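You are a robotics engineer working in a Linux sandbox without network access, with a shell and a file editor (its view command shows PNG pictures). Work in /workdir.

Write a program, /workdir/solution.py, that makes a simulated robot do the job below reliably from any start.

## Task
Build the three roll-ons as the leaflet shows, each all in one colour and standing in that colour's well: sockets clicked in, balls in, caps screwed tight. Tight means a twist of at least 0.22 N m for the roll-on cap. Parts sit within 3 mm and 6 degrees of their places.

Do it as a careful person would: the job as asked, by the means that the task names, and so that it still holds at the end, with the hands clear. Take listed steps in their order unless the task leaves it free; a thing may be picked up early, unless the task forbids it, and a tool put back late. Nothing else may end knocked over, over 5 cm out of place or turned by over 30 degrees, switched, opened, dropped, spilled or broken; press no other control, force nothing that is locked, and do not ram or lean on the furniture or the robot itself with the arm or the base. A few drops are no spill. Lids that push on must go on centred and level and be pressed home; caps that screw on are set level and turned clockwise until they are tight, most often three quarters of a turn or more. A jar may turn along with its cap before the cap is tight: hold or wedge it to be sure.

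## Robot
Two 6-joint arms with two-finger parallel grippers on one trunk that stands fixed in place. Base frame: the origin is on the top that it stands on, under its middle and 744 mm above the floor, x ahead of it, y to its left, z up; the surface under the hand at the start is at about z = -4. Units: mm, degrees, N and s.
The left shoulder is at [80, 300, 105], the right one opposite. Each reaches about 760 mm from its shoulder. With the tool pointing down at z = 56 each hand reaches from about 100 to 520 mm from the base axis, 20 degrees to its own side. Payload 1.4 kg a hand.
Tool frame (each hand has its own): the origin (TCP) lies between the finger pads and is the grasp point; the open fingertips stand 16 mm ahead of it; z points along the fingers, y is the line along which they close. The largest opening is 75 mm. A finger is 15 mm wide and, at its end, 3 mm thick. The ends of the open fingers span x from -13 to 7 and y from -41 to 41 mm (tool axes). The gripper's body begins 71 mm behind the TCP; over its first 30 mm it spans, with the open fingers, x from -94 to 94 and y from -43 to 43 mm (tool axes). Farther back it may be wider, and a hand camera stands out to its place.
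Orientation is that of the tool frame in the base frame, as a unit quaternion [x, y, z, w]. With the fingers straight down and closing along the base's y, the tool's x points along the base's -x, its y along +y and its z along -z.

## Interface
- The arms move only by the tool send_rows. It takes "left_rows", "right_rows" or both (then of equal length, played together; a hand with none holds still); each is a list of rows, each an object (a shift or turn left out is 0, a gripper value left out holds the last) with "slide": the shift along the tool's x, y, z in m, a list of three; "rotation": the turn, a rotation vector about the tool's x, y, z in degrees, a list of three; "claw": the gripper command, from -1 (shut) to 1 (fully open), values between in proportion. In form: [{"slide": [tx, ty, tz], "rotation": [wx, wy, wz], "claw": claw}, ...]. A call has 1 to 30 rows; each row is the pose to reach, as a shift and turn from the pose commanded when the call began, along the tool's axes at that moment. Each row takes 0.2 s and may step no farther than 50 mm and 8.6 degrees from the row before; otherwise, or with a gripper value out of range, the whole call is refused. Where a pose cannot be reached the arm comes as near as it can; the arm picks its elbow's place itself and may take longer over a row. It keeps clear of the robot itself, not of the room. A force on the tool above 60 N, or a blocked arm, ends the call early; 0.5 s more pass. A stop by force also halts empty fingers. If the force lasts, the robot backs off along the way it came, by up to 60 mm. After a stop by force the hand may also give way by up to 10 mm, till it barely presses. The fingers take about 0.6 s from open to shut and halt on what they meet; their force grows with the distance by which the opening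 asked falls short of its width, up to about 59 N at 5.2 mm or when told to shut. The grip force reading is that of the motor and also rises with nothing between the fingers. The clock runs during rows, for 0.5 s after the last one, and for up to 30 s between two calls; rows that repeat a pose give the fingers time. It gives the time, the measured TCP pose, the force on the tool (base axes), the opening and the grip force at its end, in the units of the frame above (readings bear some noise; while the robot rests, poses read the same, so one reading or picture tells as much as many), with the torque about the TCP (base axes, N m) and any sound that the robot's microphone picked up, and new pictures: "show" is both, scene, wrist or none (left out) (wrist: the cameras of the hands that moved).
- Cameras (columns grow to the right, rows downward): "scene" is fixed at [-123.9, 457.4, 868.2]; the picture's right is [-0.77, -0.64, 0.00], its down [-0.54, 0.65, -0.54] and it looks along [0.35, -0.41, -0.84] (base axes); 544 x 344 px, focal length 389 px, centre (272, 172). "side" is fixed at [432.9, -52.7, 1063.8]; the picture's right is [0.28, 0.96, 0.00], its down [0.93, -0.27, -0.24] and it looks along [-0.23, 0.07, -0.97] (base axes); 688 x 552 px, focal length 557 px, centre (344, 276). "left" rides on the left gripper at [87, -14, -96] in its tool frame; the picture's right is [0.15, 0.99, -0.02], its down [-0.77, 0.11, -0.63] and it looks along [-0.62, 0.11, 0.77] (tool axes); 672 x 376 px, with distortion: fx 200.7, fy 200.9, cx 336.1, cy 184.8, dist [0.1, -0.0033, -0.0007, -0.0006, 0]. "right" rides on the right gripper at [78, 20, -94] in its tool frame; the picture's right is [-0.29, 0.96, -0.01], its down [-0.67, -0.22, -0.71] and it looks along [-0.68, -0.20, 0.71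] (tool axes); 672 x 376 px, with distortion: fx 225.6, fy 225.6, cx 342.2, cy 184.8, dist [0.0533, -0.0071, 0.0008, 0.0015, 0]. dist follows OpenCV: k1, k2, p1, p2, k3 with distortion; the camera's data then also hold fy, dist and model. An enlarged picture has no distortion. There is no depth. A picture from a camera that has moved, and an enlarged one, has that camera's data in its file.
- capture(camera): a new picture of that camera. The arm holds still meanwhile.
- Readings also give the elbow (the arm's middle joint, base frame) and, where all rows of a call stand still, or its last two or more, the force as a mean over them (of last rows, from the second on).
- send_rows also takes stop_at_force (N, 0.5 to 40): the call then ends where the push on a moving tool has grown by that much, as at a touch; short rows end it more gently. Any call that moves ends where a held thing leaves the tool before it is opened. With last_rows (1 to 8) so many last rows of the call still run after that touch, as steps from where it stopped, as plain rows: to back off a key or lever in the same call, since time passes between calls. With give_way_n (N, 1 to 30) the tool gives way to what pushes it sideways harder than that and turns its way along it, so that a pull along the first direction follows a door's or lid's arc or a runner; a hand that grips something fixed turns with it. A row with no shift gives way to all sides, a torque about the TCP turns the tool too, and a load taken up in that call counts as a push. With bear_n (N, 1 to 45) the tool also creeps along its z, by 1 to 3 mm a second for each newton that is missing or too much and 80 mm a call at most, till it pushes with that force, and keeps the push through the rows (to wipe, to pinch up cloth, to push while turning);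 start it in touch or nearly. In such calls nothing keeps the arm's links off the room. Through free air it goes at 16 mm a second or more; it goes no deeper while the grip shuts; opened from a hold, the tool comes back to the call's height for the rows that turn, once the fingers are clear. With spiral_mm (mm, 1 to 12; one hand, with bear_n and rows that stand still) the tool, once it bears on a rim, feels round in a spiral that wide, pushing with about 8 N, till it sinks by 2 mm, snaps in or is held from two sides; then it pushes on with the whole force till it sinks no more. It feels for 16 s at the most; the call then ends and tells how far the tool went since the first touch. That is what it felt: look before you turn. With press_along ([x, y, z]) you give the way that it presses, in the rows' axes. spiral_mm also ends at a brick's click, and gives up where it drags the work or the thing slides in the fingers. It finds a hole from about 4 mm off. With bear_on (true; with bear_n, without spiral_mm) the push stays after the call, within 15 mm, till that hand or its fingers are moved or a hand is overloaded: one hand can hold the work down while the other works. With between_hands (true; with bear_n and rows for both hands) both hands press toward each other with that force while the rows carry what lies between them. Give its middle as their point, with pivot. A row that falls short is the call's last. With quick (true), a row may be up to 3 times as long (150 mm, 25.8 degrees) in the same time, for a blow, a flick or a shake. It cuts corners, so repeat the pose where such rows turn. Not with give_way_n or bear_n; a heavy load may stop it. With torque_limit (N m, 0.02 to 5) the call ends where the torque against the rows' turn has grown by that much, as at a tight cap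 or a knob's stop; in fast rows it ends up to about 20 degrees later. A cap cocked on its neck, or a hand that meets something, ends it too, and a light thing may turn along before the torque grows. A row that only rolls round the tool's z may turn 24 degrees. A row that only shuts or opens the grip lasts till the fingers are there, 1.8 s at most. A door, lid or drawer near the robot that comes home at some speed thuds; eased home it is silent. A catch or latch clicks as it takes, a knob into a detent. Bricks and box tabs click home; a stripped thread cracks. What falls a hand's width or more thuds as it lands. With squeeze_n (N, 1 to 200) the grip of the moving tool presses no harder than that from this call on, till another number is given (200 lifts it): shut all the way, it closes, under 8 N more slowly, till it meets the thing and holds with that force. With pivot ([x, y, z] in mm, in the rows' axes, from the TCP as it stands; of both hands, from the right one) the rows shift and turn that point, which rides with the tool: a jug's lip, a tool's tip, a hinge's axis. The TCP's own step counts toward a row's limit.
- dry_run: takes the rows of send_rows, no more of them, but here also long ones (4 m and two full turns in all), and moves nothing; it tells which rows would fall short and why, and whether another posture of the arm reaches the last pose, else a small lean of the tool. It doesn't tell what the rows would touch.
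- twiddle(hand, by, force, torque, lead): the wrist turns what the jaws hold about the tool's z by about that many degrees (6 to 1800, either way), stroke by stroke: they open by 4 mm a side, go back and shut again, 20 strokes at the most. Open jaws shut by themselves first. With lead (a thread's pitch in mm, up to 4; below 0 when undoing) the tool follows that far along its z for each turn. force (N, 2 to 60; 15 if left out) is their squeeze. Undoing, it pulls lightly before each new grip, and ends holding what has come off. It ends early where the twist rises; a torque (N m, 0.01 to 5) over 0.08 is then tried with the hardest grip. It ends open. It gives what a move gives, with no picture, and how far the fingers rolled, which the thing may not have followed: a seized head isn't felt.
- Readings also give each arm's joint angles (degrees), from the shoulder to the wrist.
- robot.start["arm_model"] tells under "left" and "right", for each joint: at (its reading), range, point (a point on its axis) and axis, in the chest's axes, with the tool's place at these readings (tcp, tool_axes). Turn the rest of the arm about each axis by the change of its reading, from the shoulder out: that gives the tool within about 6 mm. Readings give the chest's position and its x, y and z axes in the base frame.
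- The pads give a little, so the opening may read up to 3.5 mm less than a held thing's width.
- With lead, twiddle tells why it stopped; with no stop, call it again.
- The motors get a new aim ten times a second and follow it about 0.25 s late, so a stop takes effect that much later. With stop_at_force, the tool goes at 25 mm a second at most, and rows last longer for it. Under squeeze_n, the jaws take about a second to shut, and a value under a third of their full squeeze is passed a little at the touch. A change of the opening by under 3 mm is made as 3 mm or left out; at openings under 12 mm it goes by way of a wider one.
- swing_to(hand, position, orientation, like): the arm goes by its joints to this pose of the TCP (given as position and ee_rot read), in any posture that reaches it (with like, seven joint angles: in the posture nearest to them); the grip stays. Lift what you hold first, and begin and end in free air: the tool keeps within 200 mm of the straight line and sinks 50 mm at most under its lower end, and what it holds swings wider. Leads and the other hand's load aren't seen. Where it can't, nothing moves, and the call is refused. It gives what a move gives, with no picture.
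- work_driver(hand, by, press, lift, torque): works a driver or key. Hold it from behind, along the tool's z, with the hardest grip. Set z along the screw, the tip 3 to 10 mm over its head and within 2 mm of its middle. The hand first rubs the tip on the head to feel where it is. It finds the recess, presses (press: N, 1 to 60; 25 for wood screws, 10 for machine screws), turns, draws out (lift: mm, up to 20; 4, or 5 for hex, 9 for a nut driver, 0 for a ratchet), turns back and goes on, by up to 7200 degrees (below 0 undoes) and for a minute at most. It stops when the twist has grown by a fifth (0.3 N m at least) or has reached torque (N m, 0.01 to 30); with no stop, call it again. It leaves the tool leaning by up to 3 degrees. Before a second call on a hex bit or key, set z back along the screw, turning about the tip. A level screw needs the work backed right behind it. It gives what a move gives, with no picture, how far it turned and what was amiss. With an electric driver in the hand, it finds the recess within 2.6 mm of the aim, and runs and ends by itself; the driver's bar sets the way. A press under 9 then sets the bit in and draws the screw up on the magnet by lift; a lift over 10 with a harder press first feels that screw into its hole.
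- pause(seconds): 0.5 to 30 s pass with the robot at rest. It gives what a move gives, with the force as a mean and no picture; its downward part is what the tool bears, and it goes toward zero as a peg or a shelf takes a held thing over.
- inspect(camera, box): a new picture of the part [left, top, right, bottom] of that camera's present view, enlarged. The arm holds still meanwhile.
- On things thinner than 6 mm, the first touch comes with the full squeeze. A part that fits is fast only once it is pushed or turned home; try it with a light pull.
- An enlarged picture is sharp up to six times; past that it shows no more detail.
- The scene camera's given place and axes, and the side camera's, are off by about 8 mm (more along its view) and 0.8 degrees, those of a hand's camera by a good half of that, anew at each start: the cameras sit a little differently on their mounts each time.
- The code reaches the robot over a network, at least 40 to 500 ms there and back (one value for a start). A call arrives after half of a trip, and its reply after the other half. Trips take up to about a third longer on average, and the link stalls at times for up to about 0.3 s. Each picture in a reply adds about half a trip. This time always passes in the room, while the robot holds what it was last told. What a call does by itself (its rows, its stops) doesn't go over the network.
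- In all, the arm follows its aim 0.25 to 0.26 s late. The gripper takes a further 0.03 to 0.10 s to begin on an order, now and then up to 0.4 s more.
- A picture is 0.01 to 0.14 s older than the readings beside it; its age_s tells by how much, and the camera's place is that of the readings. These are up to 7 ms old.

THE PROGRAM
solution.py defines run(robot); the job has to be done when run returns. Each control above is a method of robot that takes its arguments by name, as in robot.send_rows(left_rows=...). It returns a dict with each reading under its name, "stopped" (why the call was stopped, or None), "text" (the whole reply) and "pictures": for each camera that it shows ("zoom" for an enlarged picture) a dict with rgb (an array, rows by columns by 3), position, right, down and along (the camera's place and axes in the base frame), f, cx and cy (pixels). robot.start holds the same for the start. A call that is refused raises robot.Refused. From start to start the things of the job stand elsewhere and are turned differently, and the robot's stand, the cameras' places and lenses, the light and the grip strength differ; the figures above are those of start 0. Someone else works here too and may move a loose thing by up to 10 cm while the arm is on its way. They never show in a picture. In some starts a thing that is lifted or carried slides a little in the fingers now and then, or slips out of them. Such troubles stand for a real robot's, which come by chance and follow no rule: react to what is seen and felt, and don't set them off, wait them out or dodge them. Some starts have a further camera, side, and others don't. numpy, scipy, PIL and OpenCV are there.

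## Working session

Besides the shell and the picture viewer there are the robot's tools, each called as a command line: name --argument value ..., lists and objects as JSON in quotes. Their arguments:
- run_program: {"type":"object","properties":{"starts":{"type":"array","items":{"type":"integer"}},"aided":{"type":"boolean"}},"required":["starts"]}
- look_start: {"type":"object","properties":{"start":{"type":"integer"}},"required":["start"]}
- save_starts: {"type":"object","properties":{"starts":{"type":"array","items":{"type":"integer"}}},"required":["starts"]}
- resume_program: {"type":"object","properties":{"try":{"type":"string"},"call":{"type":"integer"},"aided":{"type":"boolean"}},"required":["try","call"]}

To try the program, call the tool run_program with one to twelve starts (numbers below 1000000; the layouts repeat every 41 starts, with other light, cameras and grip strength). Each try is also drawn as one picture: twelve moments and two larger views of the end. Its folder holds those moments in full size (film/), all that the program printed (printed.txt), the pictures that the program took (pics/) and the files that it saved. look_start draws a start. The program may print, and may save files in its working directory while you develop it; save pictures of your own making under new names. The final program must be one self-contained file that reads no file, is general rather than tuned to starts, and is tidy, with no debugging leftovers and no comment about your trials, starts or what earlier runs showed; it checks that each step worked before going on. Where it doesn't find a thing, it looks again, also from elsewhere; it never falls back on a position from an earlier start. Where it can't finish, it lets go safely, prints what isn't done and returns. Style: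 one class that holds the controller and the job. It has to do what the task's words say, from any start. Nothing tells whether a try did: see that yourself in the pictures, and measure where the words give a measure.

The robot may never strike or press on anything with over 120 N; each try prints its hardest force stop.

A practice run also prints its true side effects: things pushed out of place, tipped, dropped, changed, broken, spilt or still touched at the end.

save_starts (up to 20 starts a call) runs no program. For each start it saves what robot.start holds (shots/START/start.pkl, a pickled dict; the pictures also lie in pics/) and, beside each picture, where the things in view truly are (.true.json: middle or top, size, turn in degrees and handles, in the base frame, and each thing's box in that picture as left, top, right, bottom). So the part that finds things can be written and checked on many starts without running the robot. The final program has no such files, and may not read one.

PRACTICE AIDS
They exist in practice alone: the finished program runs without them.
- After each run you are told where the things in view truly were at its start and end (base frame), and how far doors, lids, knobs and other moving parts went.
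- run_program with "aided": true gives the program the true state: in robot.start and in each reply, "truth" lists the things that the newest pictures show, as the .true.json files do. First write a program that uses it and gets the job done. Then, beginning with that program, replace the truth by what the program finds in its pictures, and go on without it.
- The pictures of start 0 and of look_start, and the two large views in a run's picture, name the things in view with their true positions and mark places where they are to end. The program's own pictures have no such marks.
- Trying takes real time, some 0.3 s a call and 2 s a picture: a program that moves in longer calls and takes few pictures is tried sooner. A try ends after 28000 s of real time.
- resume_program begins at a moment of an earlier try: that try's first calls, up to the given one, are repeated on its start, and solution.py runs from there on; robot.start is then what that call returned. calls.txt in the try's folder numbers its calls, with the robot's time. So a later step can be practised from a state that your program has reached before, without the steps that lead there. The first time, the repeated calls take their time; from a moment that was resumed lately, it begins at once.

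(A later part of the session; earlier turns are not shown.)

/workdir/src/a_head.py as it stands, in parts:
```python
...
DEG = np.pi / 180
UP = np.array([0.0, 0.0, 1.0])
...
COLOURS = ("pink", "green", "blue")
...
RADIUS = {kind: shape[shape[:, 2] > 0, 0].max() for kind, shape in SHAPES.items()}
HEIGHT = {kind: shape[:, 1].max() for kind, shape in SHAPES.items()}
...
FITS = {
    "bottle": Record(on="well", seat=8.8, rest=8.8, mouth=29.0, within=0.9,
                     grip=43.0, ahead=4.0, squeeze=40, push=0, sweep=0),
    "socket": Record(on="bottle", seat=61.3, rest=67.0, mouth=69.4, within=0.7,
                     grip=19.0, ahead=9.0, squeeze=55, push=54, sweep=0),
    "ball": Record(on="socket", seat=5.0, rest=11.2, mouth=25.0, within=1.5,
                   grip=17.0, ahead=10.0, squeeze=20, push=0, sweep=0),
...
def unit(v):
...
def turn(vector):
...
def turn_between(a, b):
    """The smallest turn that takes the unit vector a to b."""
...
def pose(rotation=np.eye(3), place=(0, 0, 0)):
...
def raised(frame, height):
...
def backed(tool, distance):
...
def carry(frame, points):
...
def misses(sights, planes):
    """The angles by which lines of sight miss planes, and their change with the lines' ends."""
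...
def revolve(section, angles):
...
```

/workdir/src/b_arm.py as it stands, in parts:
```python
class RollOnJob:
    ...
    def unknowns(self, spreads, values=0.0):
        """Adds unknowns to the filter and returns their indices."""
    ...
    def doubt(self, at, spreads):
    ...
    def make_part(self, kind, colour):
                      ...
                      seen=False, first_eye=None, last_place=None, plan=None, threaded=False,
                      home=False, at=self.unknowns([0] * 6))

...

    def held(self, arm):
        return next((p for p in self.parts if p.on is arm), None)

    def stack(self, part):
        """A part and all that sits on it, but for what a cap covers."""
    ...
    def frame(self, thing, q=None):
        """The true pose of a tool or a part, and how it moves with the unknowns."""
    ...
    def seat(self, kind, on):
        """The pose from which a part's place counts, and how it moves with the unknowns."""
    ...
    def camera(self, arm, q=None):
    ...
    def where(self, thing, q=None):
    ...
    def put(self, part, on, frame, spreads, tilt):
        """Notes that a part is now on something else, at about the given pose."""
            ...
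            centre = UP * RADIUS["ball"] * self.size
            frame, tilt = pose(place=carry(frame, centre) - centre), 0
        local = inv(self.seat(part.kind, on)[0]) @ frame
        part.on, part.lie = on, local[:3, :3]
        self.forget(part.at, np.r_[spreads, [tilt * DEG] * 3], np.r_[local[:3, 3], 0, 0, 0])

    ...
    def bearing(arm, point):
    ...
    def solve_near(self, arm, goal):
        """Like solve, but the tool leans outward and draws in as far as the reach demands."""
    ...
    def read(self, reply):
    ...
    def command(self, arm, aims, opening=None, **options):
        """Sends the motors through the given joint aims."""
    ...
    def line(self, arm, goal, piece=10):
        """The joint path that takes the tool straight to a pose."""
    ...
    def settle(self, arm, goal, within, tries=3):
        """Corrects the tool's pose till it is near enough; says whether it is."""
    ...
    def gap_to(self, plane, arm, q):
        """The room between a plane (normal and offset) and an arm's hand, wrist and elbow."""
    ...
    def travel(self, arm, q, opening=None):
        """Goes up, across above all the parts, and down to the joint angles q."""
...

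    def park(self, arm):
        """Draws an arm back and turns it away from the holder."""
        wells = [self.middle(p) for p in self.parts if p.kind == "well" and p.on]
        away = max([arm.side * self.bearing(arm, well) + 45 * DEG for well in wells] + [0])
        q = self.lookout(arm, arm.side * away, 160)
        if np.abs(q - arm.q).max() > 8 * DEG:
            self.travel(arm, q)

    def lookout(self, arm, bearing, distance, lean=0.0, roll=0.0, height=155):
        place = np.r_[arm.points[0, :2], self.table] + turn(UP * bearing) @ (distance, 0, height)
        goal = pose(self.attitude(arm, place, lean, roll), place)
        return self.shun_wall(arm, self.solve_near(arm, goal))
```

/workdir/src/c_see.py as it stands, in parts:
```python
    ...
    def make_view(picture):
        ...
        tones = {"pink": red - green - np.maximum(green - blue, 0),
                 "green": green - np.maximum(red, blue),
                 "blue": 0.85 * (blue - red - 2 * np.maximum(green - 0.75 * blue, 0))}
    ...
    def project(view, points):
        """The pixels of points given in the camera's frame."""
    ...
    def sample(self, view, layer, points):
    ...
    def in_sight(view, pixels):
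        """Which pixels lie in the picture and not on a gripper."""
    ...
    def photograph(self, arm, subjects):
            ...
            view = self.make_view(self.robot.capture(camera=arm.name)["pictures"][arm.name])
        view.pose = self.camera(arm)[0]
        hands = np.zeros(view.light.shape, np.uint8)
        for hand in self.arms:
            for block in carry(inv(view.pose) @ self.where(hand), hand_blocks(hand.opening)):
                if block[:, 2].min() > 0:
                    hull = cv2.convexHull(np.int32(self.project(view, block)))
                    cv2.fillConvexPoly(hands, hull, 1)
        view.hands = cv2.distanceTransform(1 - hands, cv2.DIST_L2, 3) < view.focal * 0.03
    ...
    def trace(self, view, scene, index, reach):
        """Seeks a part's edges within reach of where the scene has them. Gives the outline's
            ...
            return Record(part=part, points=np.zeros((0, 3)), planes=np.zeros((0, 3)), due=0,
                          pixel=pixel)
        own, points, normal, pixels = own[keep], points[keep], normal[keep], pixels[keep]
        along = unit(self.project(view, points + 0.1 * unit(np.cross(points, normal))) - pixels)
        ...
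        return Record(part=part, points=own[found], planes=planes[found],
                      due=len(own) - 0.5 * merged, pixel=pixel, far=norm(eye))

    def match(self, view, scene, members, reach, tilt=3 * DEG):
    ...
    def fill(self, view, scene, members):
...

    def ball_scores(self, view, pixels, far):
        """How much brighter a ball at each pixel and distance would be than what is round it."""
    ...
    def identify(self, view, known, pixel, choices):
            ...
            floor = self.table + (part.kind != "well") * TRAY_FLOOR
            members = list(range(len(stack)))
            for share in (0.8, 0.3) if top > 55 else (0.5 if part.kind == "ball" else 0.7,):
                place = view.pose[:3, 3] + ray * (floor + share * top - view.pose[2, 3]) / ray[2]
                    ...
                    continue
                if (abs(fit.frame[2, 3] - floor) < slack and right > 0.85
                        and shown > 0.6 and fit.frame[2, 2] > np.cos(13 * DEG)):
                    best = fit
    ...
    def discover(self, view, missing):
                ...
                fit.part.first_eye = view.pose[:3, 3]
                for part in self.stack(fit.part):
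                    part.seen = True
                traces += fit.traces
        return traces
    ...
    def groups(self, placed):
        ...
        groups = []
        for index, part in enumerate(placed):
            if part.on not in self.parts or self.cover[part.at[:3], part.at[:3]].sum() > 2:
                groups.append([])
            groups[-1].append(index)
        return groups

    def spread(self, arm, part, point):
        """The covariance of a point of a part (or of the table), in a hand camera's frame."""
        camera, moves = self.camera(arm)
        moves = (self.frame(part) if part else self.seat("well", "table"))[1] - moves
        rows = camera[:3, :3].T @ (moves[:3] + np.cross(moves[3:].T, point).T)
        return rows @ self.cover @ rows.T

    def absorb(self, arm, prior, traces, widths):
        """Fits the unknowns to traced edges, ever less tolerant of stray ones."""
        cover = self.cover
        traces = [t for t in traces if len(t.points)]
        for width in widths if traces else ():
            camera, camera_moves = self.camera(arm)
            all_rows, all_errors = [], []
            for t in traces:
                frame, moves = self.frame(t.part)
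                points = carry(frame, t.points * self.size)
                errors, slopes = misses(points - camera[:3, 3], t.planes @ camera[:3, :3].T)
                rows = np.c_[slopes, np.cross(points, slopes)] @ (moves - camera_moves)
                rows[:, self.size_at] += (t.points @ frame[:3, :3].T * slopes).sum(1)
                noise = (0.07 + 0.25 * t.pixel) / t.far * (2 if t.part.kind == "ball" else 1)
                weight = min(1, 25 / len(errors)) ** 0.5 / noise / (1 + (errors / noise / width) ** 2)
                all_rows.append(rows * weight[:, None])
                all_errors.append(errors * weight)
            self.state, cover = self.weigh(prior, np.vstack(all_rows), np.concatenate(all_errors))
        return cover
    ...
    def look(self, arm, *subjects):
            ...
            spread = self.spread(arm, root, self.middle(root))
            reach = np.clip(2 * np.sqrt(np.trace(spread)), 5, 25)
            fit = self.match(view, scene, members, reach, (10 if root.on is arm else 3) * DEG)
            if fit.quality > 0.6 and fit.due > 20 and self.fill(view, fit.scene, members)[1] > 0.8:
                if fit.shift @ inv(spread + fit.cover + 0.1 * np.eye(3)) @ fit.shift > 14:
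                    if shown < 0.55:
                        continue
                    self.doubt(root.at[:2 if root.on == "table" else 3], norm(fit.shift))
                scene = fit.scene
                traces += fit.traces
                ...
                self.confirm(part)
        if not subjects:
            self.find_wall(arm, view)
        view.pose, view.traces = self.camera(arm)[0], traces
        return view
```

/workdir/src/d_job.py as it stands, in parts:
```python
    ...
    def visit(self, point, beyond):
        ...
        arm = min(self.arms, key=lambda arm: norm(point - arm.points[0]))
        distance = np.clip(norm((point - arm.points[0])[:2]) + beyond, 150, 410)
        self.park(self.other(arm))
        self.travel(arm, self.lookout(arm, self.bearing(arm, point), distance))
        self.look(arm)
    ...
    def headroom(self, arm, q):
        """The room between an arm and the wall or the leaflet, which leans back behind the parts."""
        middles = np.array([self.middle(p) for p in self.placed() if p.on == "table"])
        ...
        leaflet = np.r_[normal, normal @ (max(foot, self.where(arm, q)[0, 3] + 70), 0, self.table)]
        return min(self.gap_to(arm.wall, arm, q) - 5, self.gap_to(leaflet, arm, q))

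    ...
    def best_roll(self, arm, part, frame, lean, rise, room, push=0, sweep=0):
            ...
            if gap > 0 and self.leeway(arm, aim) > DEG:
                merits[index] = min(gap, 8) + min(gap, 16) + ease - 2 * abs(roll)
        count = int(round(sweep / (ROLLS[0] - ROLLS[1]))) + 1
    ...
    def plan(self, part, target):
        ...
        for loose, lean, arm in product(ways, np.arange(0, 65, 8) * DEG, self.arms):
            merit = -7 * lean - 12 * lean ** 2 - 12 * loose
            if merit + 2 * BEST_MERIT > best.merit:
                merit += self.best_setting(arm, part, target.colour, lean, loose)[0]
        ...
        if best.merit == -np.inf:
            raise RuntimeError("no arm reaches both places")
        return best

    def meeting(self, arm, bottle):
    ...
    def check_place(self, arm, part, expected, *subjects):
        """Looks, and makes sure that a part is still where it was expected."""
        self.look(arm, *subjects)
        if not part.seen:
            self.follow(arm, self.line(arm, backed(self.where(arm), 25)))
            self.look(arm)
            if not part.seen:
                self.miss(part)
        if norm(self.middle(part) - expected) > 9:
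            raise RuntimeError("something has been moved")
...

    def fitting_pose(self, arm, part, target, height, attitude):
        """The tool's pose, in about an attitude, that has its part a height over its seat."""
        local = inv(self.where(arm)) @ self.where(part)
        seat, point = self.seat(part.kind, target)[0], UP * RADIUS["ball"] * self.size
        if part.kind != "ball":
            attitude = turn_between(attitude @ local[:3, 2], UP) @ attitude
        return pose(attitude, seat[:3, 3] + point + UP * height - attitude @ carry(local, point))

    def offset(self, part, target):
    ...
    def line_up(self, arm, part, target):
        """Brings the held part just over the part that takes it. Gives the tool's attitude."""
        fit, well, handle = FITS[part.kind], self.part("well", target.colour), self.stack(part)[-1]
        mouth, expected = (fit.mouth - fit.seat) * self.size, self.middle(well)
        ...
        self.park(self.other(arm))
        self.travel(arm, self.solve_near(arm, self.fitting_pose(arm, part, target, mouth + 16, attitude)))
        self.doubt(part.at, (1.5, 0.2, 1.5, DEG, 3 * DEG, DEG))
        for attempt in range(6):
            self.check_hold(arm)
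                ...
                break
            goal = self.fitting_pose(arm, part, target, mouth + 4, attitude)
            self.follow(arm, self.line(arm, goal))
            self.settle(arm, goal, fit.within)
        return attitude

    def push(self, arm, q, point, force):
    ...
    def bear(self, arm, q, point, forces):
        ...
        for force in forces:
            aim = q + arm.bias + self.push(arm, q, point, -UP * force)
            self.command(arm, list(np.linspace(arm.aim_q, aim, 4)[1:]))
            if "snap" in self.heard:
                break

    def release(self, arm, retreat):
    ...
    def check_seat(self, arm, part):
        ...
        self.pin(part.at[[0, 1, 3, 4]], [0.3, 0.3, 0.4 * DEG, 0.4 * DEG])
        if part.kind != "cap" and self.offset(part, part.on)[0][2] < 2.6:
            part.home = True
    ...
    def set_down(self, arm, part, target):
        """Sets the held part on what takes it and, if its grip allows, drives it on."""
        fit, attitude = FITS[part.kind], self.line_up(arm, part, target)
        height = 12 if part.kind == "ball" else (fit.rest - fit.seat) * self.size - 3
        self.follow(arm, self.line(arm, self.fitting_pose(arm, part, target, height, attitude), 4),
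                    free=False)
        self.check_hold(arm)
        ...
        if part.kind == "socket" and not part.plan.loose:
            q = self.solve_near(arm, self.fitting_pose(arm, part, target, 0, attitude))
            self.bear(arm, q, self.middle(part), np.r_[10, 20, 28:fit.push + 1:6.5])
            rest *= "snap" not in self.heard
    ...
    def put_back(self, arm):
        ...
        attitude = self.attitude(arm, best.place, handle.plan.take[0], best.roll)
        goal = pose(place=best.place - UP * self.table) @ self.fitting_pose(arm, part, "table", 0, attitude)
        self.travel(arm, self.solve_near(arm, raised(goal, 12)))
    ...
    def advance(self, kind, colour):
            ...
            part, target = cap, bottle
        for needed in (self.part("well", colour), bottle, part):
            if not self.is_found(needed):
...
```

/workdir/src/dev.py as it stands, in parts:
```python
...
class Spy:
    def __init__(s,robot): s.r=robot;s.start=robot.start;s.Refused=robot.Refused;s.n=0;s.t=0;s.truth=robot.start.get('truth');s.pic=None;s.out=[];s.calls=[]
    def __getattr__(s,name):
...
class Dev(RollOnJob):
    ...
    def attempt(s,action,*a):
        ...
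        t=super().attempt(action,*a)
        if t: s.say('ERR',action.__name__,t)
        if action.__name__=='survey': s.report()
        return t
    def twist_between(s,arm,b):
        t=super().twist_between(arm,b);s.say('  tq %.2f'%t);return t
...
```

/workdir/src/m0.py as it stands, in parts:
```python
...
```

View /workdir/tmp/a.png

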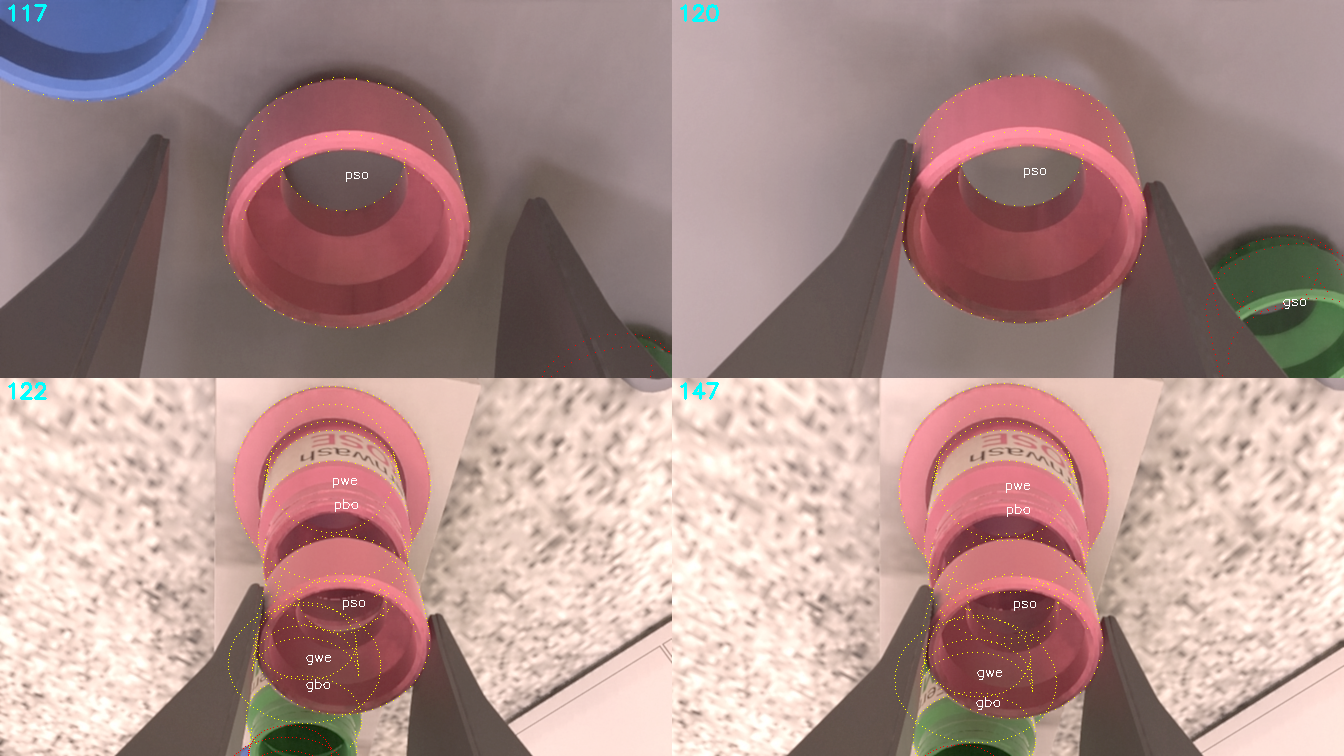

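```bash
cd /workdir && cp -r src tmp/src_v2 && cat > ed.py <<'E'
def sub(f,a,b):
    p='/workdir/src/'+f+'.py';s=open(p).read()
    assert s.count(a)==1,(f,s.count(a),a[:70])
    open(p,'w').write(s.replace(a,b))
E
python3 - <<'E'
from ed import sub
# green gain
sub('c_see','"green": green - np.maximum(red, blue),','"green": 1.35 * (green - np.maximum(red, blue)),')
# balls in sockets are not traced
sub('c_see','''    def ball_scores(self''','''    def gauge_ball(self, view, ball):
        """Notes whether a socket shows its ball, and how high: by how much of the rim it hides."""
        socket = inv(view.pose) @ self.where(ball.on)
        rim, middle = (carry(socket, self.size * np.vstack(
            [revolve((radius, HEIGHT["socket"]), np.arange(90) * np.pi / 45) for radius in radii]))
            for radii in ((18.4, 19.4), (5, 10)))
        rim, middle = (ring[self.in_sight(view, self.project(view, ring))] for ring in (rim, middle))
        coloured = view.tones[ball.on.colour] > 0.17
        ball.seen = len(rim) > 110 and self.sample(view, coloured, middle).mean() < 0.2
        if ball.seen and not ball.home:
            heights = np.arange(-1, 9, 0.5)
            centres = carry(socket, np.outer(
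                heights + (FITS["ball"].seat + RADIUS["ball"]) * self.size, UP))[:, None]
            nearest = unit(rim) * np.minimum((centres * unit(rim)).sum(2), norm(rim, axis=1))[..., None]
            free = norm(nearest - centres, axis=2) > RADIUS["ball"] * self.size
            wrong = (free != self.sample(view, coloured, rim)).sum(1)
            self.state[ball.at[2]] = heights[wrong <= wrong.min() + 1].mean()

    def ball_scores(self''')
sub('c_see','''        for index, part in enumerate(placed):
            if part.on not in self.parts or self.cover[part.at[:3], part.at[:3]].sum() > 2:
                groups.append([])
            groups[-1].append(index)
        return groups
''','''        for index, part in enumerate(placed):
            if part.on not in self.parts or self.cover[part.at[:3], part.at[:3]].sum() > 2:
                groups.append([index])
            elif part.kind != "ball":
                groups[-1].append(index)
        return groups

    def loosen(self, part, far):
        """Allows that a part has moved that far. The three wells move as one."""
        if part.kind == "well":
            rows = np.zeros((3, len(self.state)))
            for well in self.wells():
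                x, y = (self.state[well.at[:2]] - self.state[part.at[:2]]) / 80
                rows[:, well.at[:2]] = (1, 0), (0, 1), (-y, x)
                self.doubt(well.at[:2], 0.2 * far)
            self.cover += rows.T @ rows * far ** 2
        elif part.on in self.arms:
            self.doubt(part.at, (far, 0.3, far, 0.5 * DEG, min(far, 4) * 2 * DEG, 0.5 * DEG))
        else:
            self.doubt(part.at[:2 if part.on == "table" else 3], far)

    def has_moved(self, arm, scene, members, fit):
        """Whether a match disagrees with where its parts were thought to be."""
        root = scene[members[0]][0]
        if root.on is arm:
            gaps = [t.far * misses(carry(scene[index][1], t.points * self.size), t.planes)[0]
                    for index, t in zip(members, fit.traces)]
            return np.percentile(np.abs(np.concatenate(gaps)), 60) > 0.45
        spread = self.spread(arm, root, self.middle(root)) + fit.cover + 0.1 * np.eye(3)
        return fit.shift @ inv(spread) @ fit.shift > 14
''')
sub('c_see','''due=0,
                          pixel=pixel)''','''due=0,
                          pixel=pixel, far=norm(eye))''')
sub('c_see','''            reach = np.clip(2 * np.sqrt(np.trace(spread)), 5, 25)
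            fit = self.match(view, scene, members, reach, (10 if root.on is arm else 3) * DEG)
            if fit.quality > 0.6 and fit.due > 20 and self.fill(view, fit.scene, members)[1] > 0.8:
                if fit.shift @ inv(spread + fit.cover + 0.1 * np.eye(3)) @ fit.shift > 14:
                    if shown < 0.55:
                        continue
                    self.doubt(root.at[:2 if root.on == "table" else 3], norm(fit.shift))
''','''            reach = np.clip(2 * np.sqrt(np.trace(spread)), 8 if root.on in self.arms else 5, 25)
            fit = self.match(view, scene, members, reach, (10 if root.on in self.arms else 3) * DEG)
            if fit.quality > 0.55 and fit.due > 20 and self.fill(view, fit.scene, members)[1] > 0.8:
                if self.has_moved(arm, scene, members, fit):
                    if shown < 0.55:
                        continue
                    self.loosen(root, max(norm(fit.shift), 1))
''')
sub('c_see','''        if not subjects:
            self.find_wall(arm, view)
        view.pose, view.traces = self.camera(arm)[0], traces
''','''        view.pose = self.camera(arm)[0]
        for part in self.placed():
            if part.kind == "ball" and part.on in self.parts and part.on.seen:
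                self.gauge_ball(view, part)
        if not subjects:
            self.find_wall(arm, view)
''')
sub('c_see','''                for part in self.stack(fit.part):
                    part.seen = True
                traces += fit.traces''','''                for trace in fit.traces:
                    trace.part.seen = True
                traces += fit.traces''')
sub('c_see','''            members = list(range(len(stack)))
''','''            members = [i for i, (p, _) in enumerate(stack) if p is part or p.kind != "ball"]
''')
sub('c_see','''                if (abs(fit.frame[2, 3] - floor) < slack and right > 0.85
''','''                if (abs(fit.frame[2, 3] - floor) < slack and right > 0.85 and fit.frame[0, 3] > 110
''')
sub('b_arm','''    def held(self, arm):''','''    def wells(self):
        return [p for p in self.parts if p.kind == "well" and p.on]

    def held(self, arm):''')
sub('b_arm','''            frame, tilt = pose(place=carry(frame, centre) - centre), 0
''','''            frame, tilt = pose(place=carry(frame, centre) - centre), 0
            spreads = np.multiply(spreads, on not in self.parts)
''')
sub('b_arm','''    def park(self, arm):
        """Draws an arm back and turns it away from the holder."""
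        wells = [self.middle(p) for p in self.parts if p.kind == "well" and p.on]
        away = max([arm.side * self.bearing(arm, well) + 45 * DEG for well in wells] + [0])
        q = self.lookout(arm, arm.side * away, 160)
        if np.abs(q - arm.q).max() > 8 * DEG:
''','''    def park(self, arm, *parts):
        """Draws an arm back and turns it away from the holder and from the given parts."""
        away = max([arm.side * self.bearing(arm, self.middle(part)) + 45 * DEG
                    for part in (*self.wells(), *parts)] + [0])
        q = self.lookout(arm, arm.side * away, 165)
        if np.abs(q - arm.q).max() > 8 * DEG:
''')
sub('b_arm','''        place = np.r_[arm.points[0, :2], self.table] + turn(UP * bearing) @ (distance, 0, height)
''','''        heading = turn(UP * np.clip(bearing, -70 * DEG, 70 * DEG))
        place = np.r_[arm.points[0, :2], self.table] + heading @ (distance, 0, height)
''')
sub('b_arm','''home=False, at=self.unknowns([0] * 6))''','''home=False, tried=Counter(), at=self.unknowns([0] * 6))''')
sub('d_job','''+ beyond, 150, 410)''','''+ beyond, 165, 410)''')
sub('d_job','''        """The room between an arm and the wall or the leaflet, which leans back behind the parts."""''',
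'''        """The room between an arm and the wall, its own shoulder, or the leaflet, which leans
        back behind the parts."""''')
sub('d_job','''        return min(self.gap_to(arm.wall, arm, q) - 5, self.gap_to(leaflet, arm, q))''',
'''        shoulder = norm(self.camera(arm, q)[0][:2, 3] - arm.points[0, :2]) - 112
        return min(self.gap_to(arm.wall, arm, q) - 5, self.gap_to(leaflet, arm, q), shoulder)''')
sub('d_job','''                merits[index] = min(gap, 8) + min(gap, 16) + ease - 2 * abs(roll)''',
'''                strain = 1.5 * max(np.abs(aim - low).max() / DEG - 16, 0)
                merits[index] = min(gap, 8) + min(gap, 16) + ease - strain - 2 * abs(roll)''')
sub('d_job','''            merit = -7 * lean - 12 * lean ** 2 - 12 * loose
''','''            merit = -7 * lean - 12 * lean ** 2 - 12 * loose - 6 * part.tried[arm.name, lean]
            merit -= 15 * (arm.side * self.middle(part)[1] < -160)
''')
sub('d_job','''            raise RuntimeError("no arm reaches both places")
''','''            raise RuntimeError("no arm reaches both places")
        part.tried[best.arm.name, best.lean] += 1
''')
sub('d_job','''        self.look(arm, *subjects)
        if not part.seen:
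            self.follow(arm, self.line(arm, backed(self.where(arm), 25)))
            self.look(arm)
            if not part.seen:
                self.miss(part)
''','''        def is_there(*subjects):
            view, placed = self.look(arm, *subjects), self.placed()
            if part.kind == "well" and not part.seen and any(well.seen for well in self.wells()):
                return self.fill(view, self.scene(view, placed), [placed.index(part)])[0] < 0.4
            return part.seen
        if not (is_there(*subjects) or is_there(*() if subjects else (part,))):
            self.follow(arm, self.line(arm, backed(self.where(arm), 25)))
            if not (is_there(part) or is_there()):
                self.miss(part)
''')
sub('d_job','''        self.park(self.other(arm))
        self.travel(arm, self.solve_near(arm, raised(grasp(), clear))''','''        self.park(self.other(arm), part)
        self.travel(arm, self.solve_near(arm, raised(grasp(), clear))''')
sub('d_job','''        seat, point = self.seat(part.kind, target)[0], UP * RADIUS["ball"] * self.size
        if part.kind != "ball":
            attitude = turn_between(attitude @ local[:3, 2], UP) @ attitude
        return pose(attitude, seat[:3, 3] + point + UP * height - attitude @ carry(local, point))
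''','''        point = UP * RADIUS["ball"] * self.size * (part.kind == "ball")
        place, lever = seat[:3, 3] + point + UP * height, carry(local, point)
        if part.kind != "ball":
            attitude = turn_between(attitude @ local[:3, 2], UP) @ attitude
        reached = self.where(arm, self.solve_near(arm, pose(attitude, place - attitude @ lever)))
        return pose(reached[:3, :3], place - reached[:3, :3] @ lever)
''')
sub('d_job','''    def fitting_pose(self, arm, part, target, height, attitude):
        """The tool's pose, in about an attitude, that has its part a height over its seat."""''',
'''    def fitting_pose(self, arm, part, seat, height, attitude):
        """The tool's pose, in about an attitude, that has its part a height over a seat."""''')
sub('d_job','''        """Brings the held part just over the part that takes it. Gives the tool's attitude."""
''','''        """Brings the held part just over the part that takes it. Gives a function for the
        tool's pose that has it at a height over its seat."""
        def above(height):
            return self.fitting_pose(arm, part, self.seat(part.kind, target)[0], height, attitude)
''')
sub('d_job','''self.fitting_pose(arm, part, target, mouth + 16, attitude)))
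        self.doubt(part.at, (1.5, 0.2, 1.5, DEG, 3 * DEG, DEG))
''','''above(mouth + 16)))
''')
sub('d_job','''            goal = self.fitting_pose(arm, part, target, mouth + 4, attitude)
            self.follow(arm, self.line(arm, goal))
            self.settle(arm, goal, fit.within)
        return attitude
''','''            goal = above(mouth + 4)
            self.follow(arm, self.line(arm, goal))
            self.settle(arm, goal, fit.within)
        return above
''')
sub('d_job','''            aim = q + arm.bias + self.push(arm, q, point, -UP * force)
            self.command(arm, list(np.linspace(arm.aim_q, aim, 4)[1:]))
            if "snap" in self.heard:
                break
''','''            offsets = self.push(arm, q, point, -UP * force)
            aim = q + arm.bias + offsets * min(1, 18.5 * DEG / np.abs(offsets).max())
            stopped = self.attempt(self.command, arm, list(np.linspace(arm.aim_q, aim, 4)[1:]))
            if stopped or "snap" in self.heard:
                break
''')
sub('d_job','''        fit, attitude = FITS[part.kind], self.line_up(arm, part, target)''','''        fit, above = FITS[part.kind], self.line_up(arm, part, target)''')
sub('d_job','''self.line(arm, self.fitting_pose(arm, part, target, height, attitude), 4),
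                    free=False)''','''self.line(arm, above(height), 4), free=False)''')
sub('d_job','''            q = self.solve_near(arm, self.fitting_pose(arm, part, target, 0, attitude))
            self.bear(arm, q, self.middle(part), np.r_[10, 20, 28:fit.push + 1:6.5])''','''            self.bear(arm, self.solve_near(arm, above(0)), self.middle(part),
                      np.r_[10, 20, 28:fit.push + 1:6.5])''')
sub('d_job','''        goal = pose(place=best.place - UP * self.table) @ self.fitting_pose(arm, part, "table", 0, attitude)''',
'''        goal = self.fitting_pose(arm, part, pose(place=best.place), 0, attitude)''')
sub('d_job','''        for needed in (self.part("well", colour), bottle, part):''','''        for needed in [self.part("well", any_colour) for any_colour in COLOURS] + [bottle, part]:''')
sub('d_job','''self.offset(part, part.on)[0][2] < 2.6:''','''self.offset(part, part.on)[0][2] < 2.4:''')
sub('a_head','seat=5.0, rest=11.2','seat=5.0, rest=10.2')
sub('dev','''        if t: s.say('ERR',action.__name__,t)
''','''        if t:
            s.say('ERR',action.__name__,t);s.robot.errs+=1
            if s.robot.errs>8 or time.time()-s.t0>2400: raise SystemError('too many errors')
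''')
sub('dev',"s.calls=[]","s.calls=[];s.errs=0")
sub('dev',"    def twist_between(","""    def loosen(s,p,far):
        super().loosen(p,far);s.say('  loosen',s.nm(p),'held'*(p.on in s.arms),'%.1f'%far)
    def twist_between(""")
E
./mk.sh m0.py; grep -n "view.traces\|\.traces" src/*.py | head; export OMP_NUM_THREADS=1; cat > t12.py <<'E'
from viz import *
for run in('021_1','021_28'):
  for s in getlog(run)[0]:
    if s['k']=='look' and s['n']<(470 if run=='021_1' else 573):
        j=restore(s);bs=[p for p in j.placed() if p.kind=='ball' and p.on in j.parts]
        if not bs: continue
        for b in bs: j.put(b,b.on,raised(j.seat('ball',b.on)[0],2),(1,1,1),0);b.home=False
        v=relook(j,s);print(s['n'],int(v.focal),*['%s:%s'%(b.on.colour[0],'%.1f'%j.state[b.at[2]] if b.seen else '-' if not b.on.seen else 'NO') for b in bs],end=' | ')
E
python3 t12.py
```

```text
src/c_see.py:296:                for trace in fit.traces:
src/c_see.py:298:                traces += fit.traces
src/c_see.py:343:                    for index, t in zip(members, fit.traces)]
src/c_see.py:420:                traces += fit.traces
277 739 p:4.8 | 281 803 p:3.8 | 285 742 p:4.0 | 294 796 p:-0.5 | 297 199 p:- | 299 708 p:- | 303 695 p:- | 305 401 p:NO | 308 421 p:NO | 313 825 p:NO g:4.0 | 317 843 p:- g:5.5 | 321 801 p:- g:5.0 | 329 876 p:- g:-0.5 | 332 827 p:- g:0.0 | 334 777 p:- g:-0.2 | 344 831 p:- g:-0.5 | 347 809 p:- g:0.2 | 351 777 p:- g:-0.2 | 359 865 p:- g:- | 365 811 p:- g:-0.5 | 368 748 p:- g:0.8 | 375 847 p:- g:0.5 | 378 856 p:- g:0.8 | 380 778 p:- g:0.2 | 390 837 p:- g:-0.2 | 392 205 p:1.0 g:3.5 | 396 199 p:- | 398 695 p:- | 402 701 p:- | 404 401 p:NO | 406 199 p:NO | 414 199 p:4.5 | 416 714 p:- | 419 714 p:- | 421 482 p:- | 423 527 p:- | 428 959 p:- b:4.0 | 433 901 p:- b:4.2 | 437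 881 p:- b:4.0 | 447 947 p:- b:-0.5 | 453 971 p:- b:0.0 | 455 869 p:- b:0.0 | 462 934 p:- b:-0.2 | 464 205 p:- b:7.8 | 466 205 p:7.2 | 468 205 p:NO | 569 734 p:4.5 | 571 233 p:6.3 | 
```

```bash
cd /workdir && python3 - <<'E'
from ed import sub
sub('c_see','''        if ball.seen and not ball.home:''','''        if ball.seen and not ball.home and view.focal > 3 * norm(socket[:3, 3]):''')
sub('d_job','''            self.put(ball, ball.on, raised(self.seat("ball", ball.on)[0], 2), (2, 2, 4), 0)
''','')
sub('dev',"    def twist_between(","""    def has_moved(s,arm,scene,members,fit):
        if scene[members[0]][0].on is arm:
            g=np.concatenate([t.far*misses(carry(scene[i][1],t.points*s.size),t.planes)[0] for i,t in zip(members,fit.traces)]);s.robot.gap='gap%.2f'%np.percentile(abs(g),60)
        return super().has_moved(arm,scene,members,fit)
    def twist_between(""")
sub('dev',"        v=super().look(arm,*sub)","        s.robot.gap='';v=super().look(arm,*sub)")
sub('dev',"if not p.seen],'|'","if not p.seen],s.robot.gap,'|'")
E
./mk.sh m0.py; export OMP_NUM_THREADS=1; cat > t13.py <<'E'
from viz import *
import sys
for run,last in(('021_1',250),('021_28',165)):
  for s in getlog(run)[0]:
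    if s['k']=='look' and s['n']<last:
        j=restore(s);v=relook(j,s);o=j.robot.out[-1]
        if 'gap' in o: print(s['n'],re.search(r'gap\S+',o)[0][3:],end='; ')
        elif s['n']<125 and run=='021_1': print('\n',o.split('|')[0],end='')
E
python3 t13.py
```

```text
 #6 0 look l f205 pwe+ gwe+ pbo+ pso+ gso+ bso+ 
 #8 0 look l f205 pwe(26) pbo(31) bbo+ pso(16) 
 #10 0 look l f205 gwe+ pbo bso(6) 
 #12 0 look l f205 pwe(2) gwe+ bwe+ pbo pca+ 
 #14 0 look l f205 pwe(4) gwe(4) bwe(4) pbo pso(3) gso(15) bso+ pca(14) 
 #16 0 look l f205 pwe(2) gwe(3) pbo bbo(2) pso gso(2) bso 
 #18 0 look l f205 pwe gwe bwe pbo 
 #21 0 look r f199 wba+ wba+ wba+ pca+ 
 #23 0 look r f199 wba(21) wba(22) wba(7) pca(7) bca+ 
 #25 0 look r f199 gwe(8) wba(12) wba(11) wba(11) pca(10) gca+ bca(12) 
 #27 0 look r f199 pwe(3) bwe(4) wba(2) wba(3) wba(3) pca(3) gca(4) bca(3) 
 #29 0 look r f199 pwe wba wba pca gca bca 
 #31 0 look r f199 wba wba wba pca gca bca 
 #33 0 look r f199 bwe wba wba pca gca bca 
 #36 0 look l f205 gbo+ pso gso bso 
 #38 0 look l f205 pbo gbo?3 bbo 
 #40 0 look l f205 pbo(5) gbo(5) bbo(7) pso(6) gso(7) 
 #42 0 look l f205 pbo gbo+ bbo pso gso 
 #44 0 look l f205 gbo+ bbo 
 #46 0 look l f205 bwe pbo bbo(3) pso(2) gso(3) bso(2) 
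 #48 0 look l f205 pwe gwe bwe pbo gbo+ bbo pso gso bso 
 #50 0 look l f205 pbo gbo bbo 
 #53 0 look l f205 pwe gwe pbo gbo bbo 
 #55 0 look l f668 pbo 58 0.14; 60 0.05; 65 0.04; 70 0.04; 
 #75 0 look l f898 pwe gwe pbo 
 #77 0 look l f205 gbo bbo 
 #79 0 look l f205 gbo bbo 
 #81 0 look l f205 bbo pso gso 
 #83 0 look l f205 gbo+ bbo 
 #85 0 look l f205 gbo+ bbo pso gso 
 #87 0 look l f205 pwe gwe pbo gbo+ bbo 
 #89 0 look l f205 gbo?3 bbo 
 #91 0 look l f205 gbo(12) bbo pso gso 
 #93 0 look l f205 pwe gwe bwe pbo gbo+ bbo pso gso bso 
 #95 0 look l f205 gbo(9) bbo 
 #97 0 look l f205 gbo bbo 
 #99 0 look l f205 gbo bbo 
 #101 0 look l f205 bbo pso gso 
 #103 0 look l f205 gbo+ bbo 
 #105 0 look l f205 gbo+ bbo pso gso 
 #107 0 look l f205 pwe gwe pbo gbo+ bbo 
 #109 0 look l f205 gbo?3 bbo 
 #111 0 look l f205 bbo pso gso 
 #113 0 look l f205 pwe gwe bwe pbo gbo+ bbo pso gso bso 
 #115 0 look l f205 gbo(7) bbo 
 #117 0 look l f205 bbo pso gso 
 #119 0 look l f205 gbo+ bbo pso gso bso 
 #121 0 look l f205 bbo 
 #123 0 look l f205 gwe bwe gbo+ bbo pso gso bso 136 0.54; 138 0.09; 140 0.06; 154 1.43; 156 0.06; 161 0.06; 163 0.06; 168 0.07; 171 0.06; 183 0.21; 185 0.10; 190 0.06; 193 0.08; 207 0.52; 209 0.08; 214 0.04; 217 0.03; 231 0.42; 233 0.07; 238 0.05; 242 0.06; 44 0.54; 46 0.05; 50 0.04; 67 1.17; 69 0.13; 72 0.10; 88 0.24; 90 0.13; 93 0.14; 98 0.11; 102 0.11; 107 0.11; 120 0.37; 122 0.21; 127 0.13; 132 0.12; 137 0.08; 142 0.10; 147 0.06; 
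```

```bash
cd /workdir && export OMP_NUM_THREADS=1 && ./mk.sh m0.py && (python3 t7.py $(seq 0 2 39) > tmp/p0.txt & python3 t7.py $(seq 1 2 39) > tmp/p1.txt; wait; sort -n tmp/p0.txt tmp/p1.txt)
```

```text
0 l0 l0 l16 | l0 l0 l16 | r8 r16 r16 | r16 r16 r16 | [612.0] 13s
1 l0 l0 l0 | l0 l0 l0 | r24 r16 r8 | r32 r24 r8 | [597.0] 16s
2 l32 l24 r8 | l40L l24 l8 | r0 r8 r16 | l40L r8 r16 | [678.0] 17s
3 l0 r16 l0 | l16 - - | r16 r24 r32 | r16 l8 r32L | [603.0] 14s
4 l0 l0 l8 | l0 l0 l16 | r0 r0 r16 | r0 r8 r16 | [597.0] 16s
5 l16 r0 r8 | l24 l8 l0 | r0 r8 r16 | l24 l16 r24 | [641.0] 12s
6 r8 r0 l16 | l0 l8 l16 | r16 r8 r0 | l0 l16 r8 | [633.0] 16s
7 l0 l0 r0 | l0 l0 l0 | r16 r8 r0 | r16 r16 l0 | [573.0] 15s
8 r0 l0 l0 | l8 l0 l0 | r0 r8 r24 | r0 l8 r24 | [619.0] 14s
9 r0 l0 l0 | l0 l0 l0 | r8 r16 r32 | r8 r16 l8 | [656.0] 16s
10 l0 l0 l16 | l0 l0 l16 | r8 r8 r8 | r8 r8 r8 | [655.0] 15s
11 r8 r16 l8 | l16 l8 l8 | r8 r24 r40 | r8 l24 l24 | [645.0] 17s
12 r24 l0 l0 | l0 l0 l0 | r24 r16 r8 | r32 l0 r8 | [642.0] 14s
13 r0 l0 r0 | l16 r0 l0 | r8 r0 - | r16 r16 l8 | [598.0] 14s
14 l0 r16 r16 | l0 l0 l0 | l8 r24 r8 | l8 l8 r8 | [654.0] 13s
15 l16 r0 r0 | l8 l0 - | l8 r16 r8 | l8 l16 l8 | [609.0] 10s
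16 l0 l0 l0 | l0 l0 l8 | r32 r16 r8 | r32L r24 r8 | [611.0] 16s
17 r0 l0 l0 | l0 l0 l0 | r0 r16 r24 | r0 l8 r32 | [629.0] 16s
18 l0 l0 l0 | l0 l0 l0 | r16 r24 l8 | r16 r32 l32L | [665.0] 17s
19 l16 r16 r16 | l16 l8 l0 | r24 r16 r16 | r24 l8 l8 | [640.0] 17s
20 r0 l0 r32 | l0 l0 l8 | l0 r32 r40 | l0 l8 l16 | [684.0] 18s
21 l32 l24 l16 | l32L l24 l16 | r16 r0 r0 | r16 r16 r16 | [619.0] 21s
22 l8 r24 r40 | l8 l8 l8 | r16 r24 r40 | l16 l24 r40L | [661.0] 18s
23 r0 l8 r0 | l0 l16 l24 | r8 r0 r0 | r8 l24 l32 | [605.0] 15s
24 r0 r0 l0 | l8 l0 l0 | r8 r8 r8 | r8 l8 l8 | [609.0] 15s
25 l0 l0 r0 | l0 l0 l0 | l0 r24 r16 | l0 r32 r16 | [600.0] 12s
26 l0 l0 l24 | l0 l0 l0 | r16 r32 r40 | l0 r40 r48L | [] 21s
27 r16 r0 l0 | l0 l0 l0 | r24 r8 r0 | r24 l8 l8 | [624.0] 16s
28 l0 l0 r24 | l0 l8 l24 | r32 r32 r24 | l8 l32 r40 | [658.0] 12s
29 l0 l0 l24 | l0 l0 l0 | l0 l0 r40 | l0 l16 r48 | [614.0] 12s
30 l0 l0 r0 | l0 l0 l0 | r32 r24 r8 | l0 r24 r16 | [634.0] 15s
31 l16 l0 l0 | l16 l0 l0 | r16 r16 r16 | r16 r24 r16 | [617.0] 12s
32 r0 l0 r0 | l24 l8 l0 | r8 r8 r8 | r8 l16 l8 | [651.0] 15s
33 l0 l0 r0 | l16 l0 l0 | r32 r24 r16 | l16 l32 r24 | [615.0] 13s
34 r0 r0 l0 | l24 l8 l0 | r8 r16 r24 | r8 l24 l8 | [658.0] 15s
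35 l0 l0 l8 | l0 l0 l8 | r8 r16 r16 | r8 r24 r24 | [645.0] 15s
36 r0 l0 r8 | l16 l0 l0 | r0 r8 r16 | l16 l8 r16 | [540.0] 16s
37 r40 l0 l8 | l8 l8 l8 | r40 r24 r16 | r40L r32 l8 | [656.0] 20s
38 l16 l0 l0 | l16 l0 l0 | r8 r0 r0 | r8 r16 r8 | [570.0] 14s
39 r0 r0 l0 | r24 l16 l8 | r0 r8 r16 | r0 l24 l16 | [657.0] 15s
```

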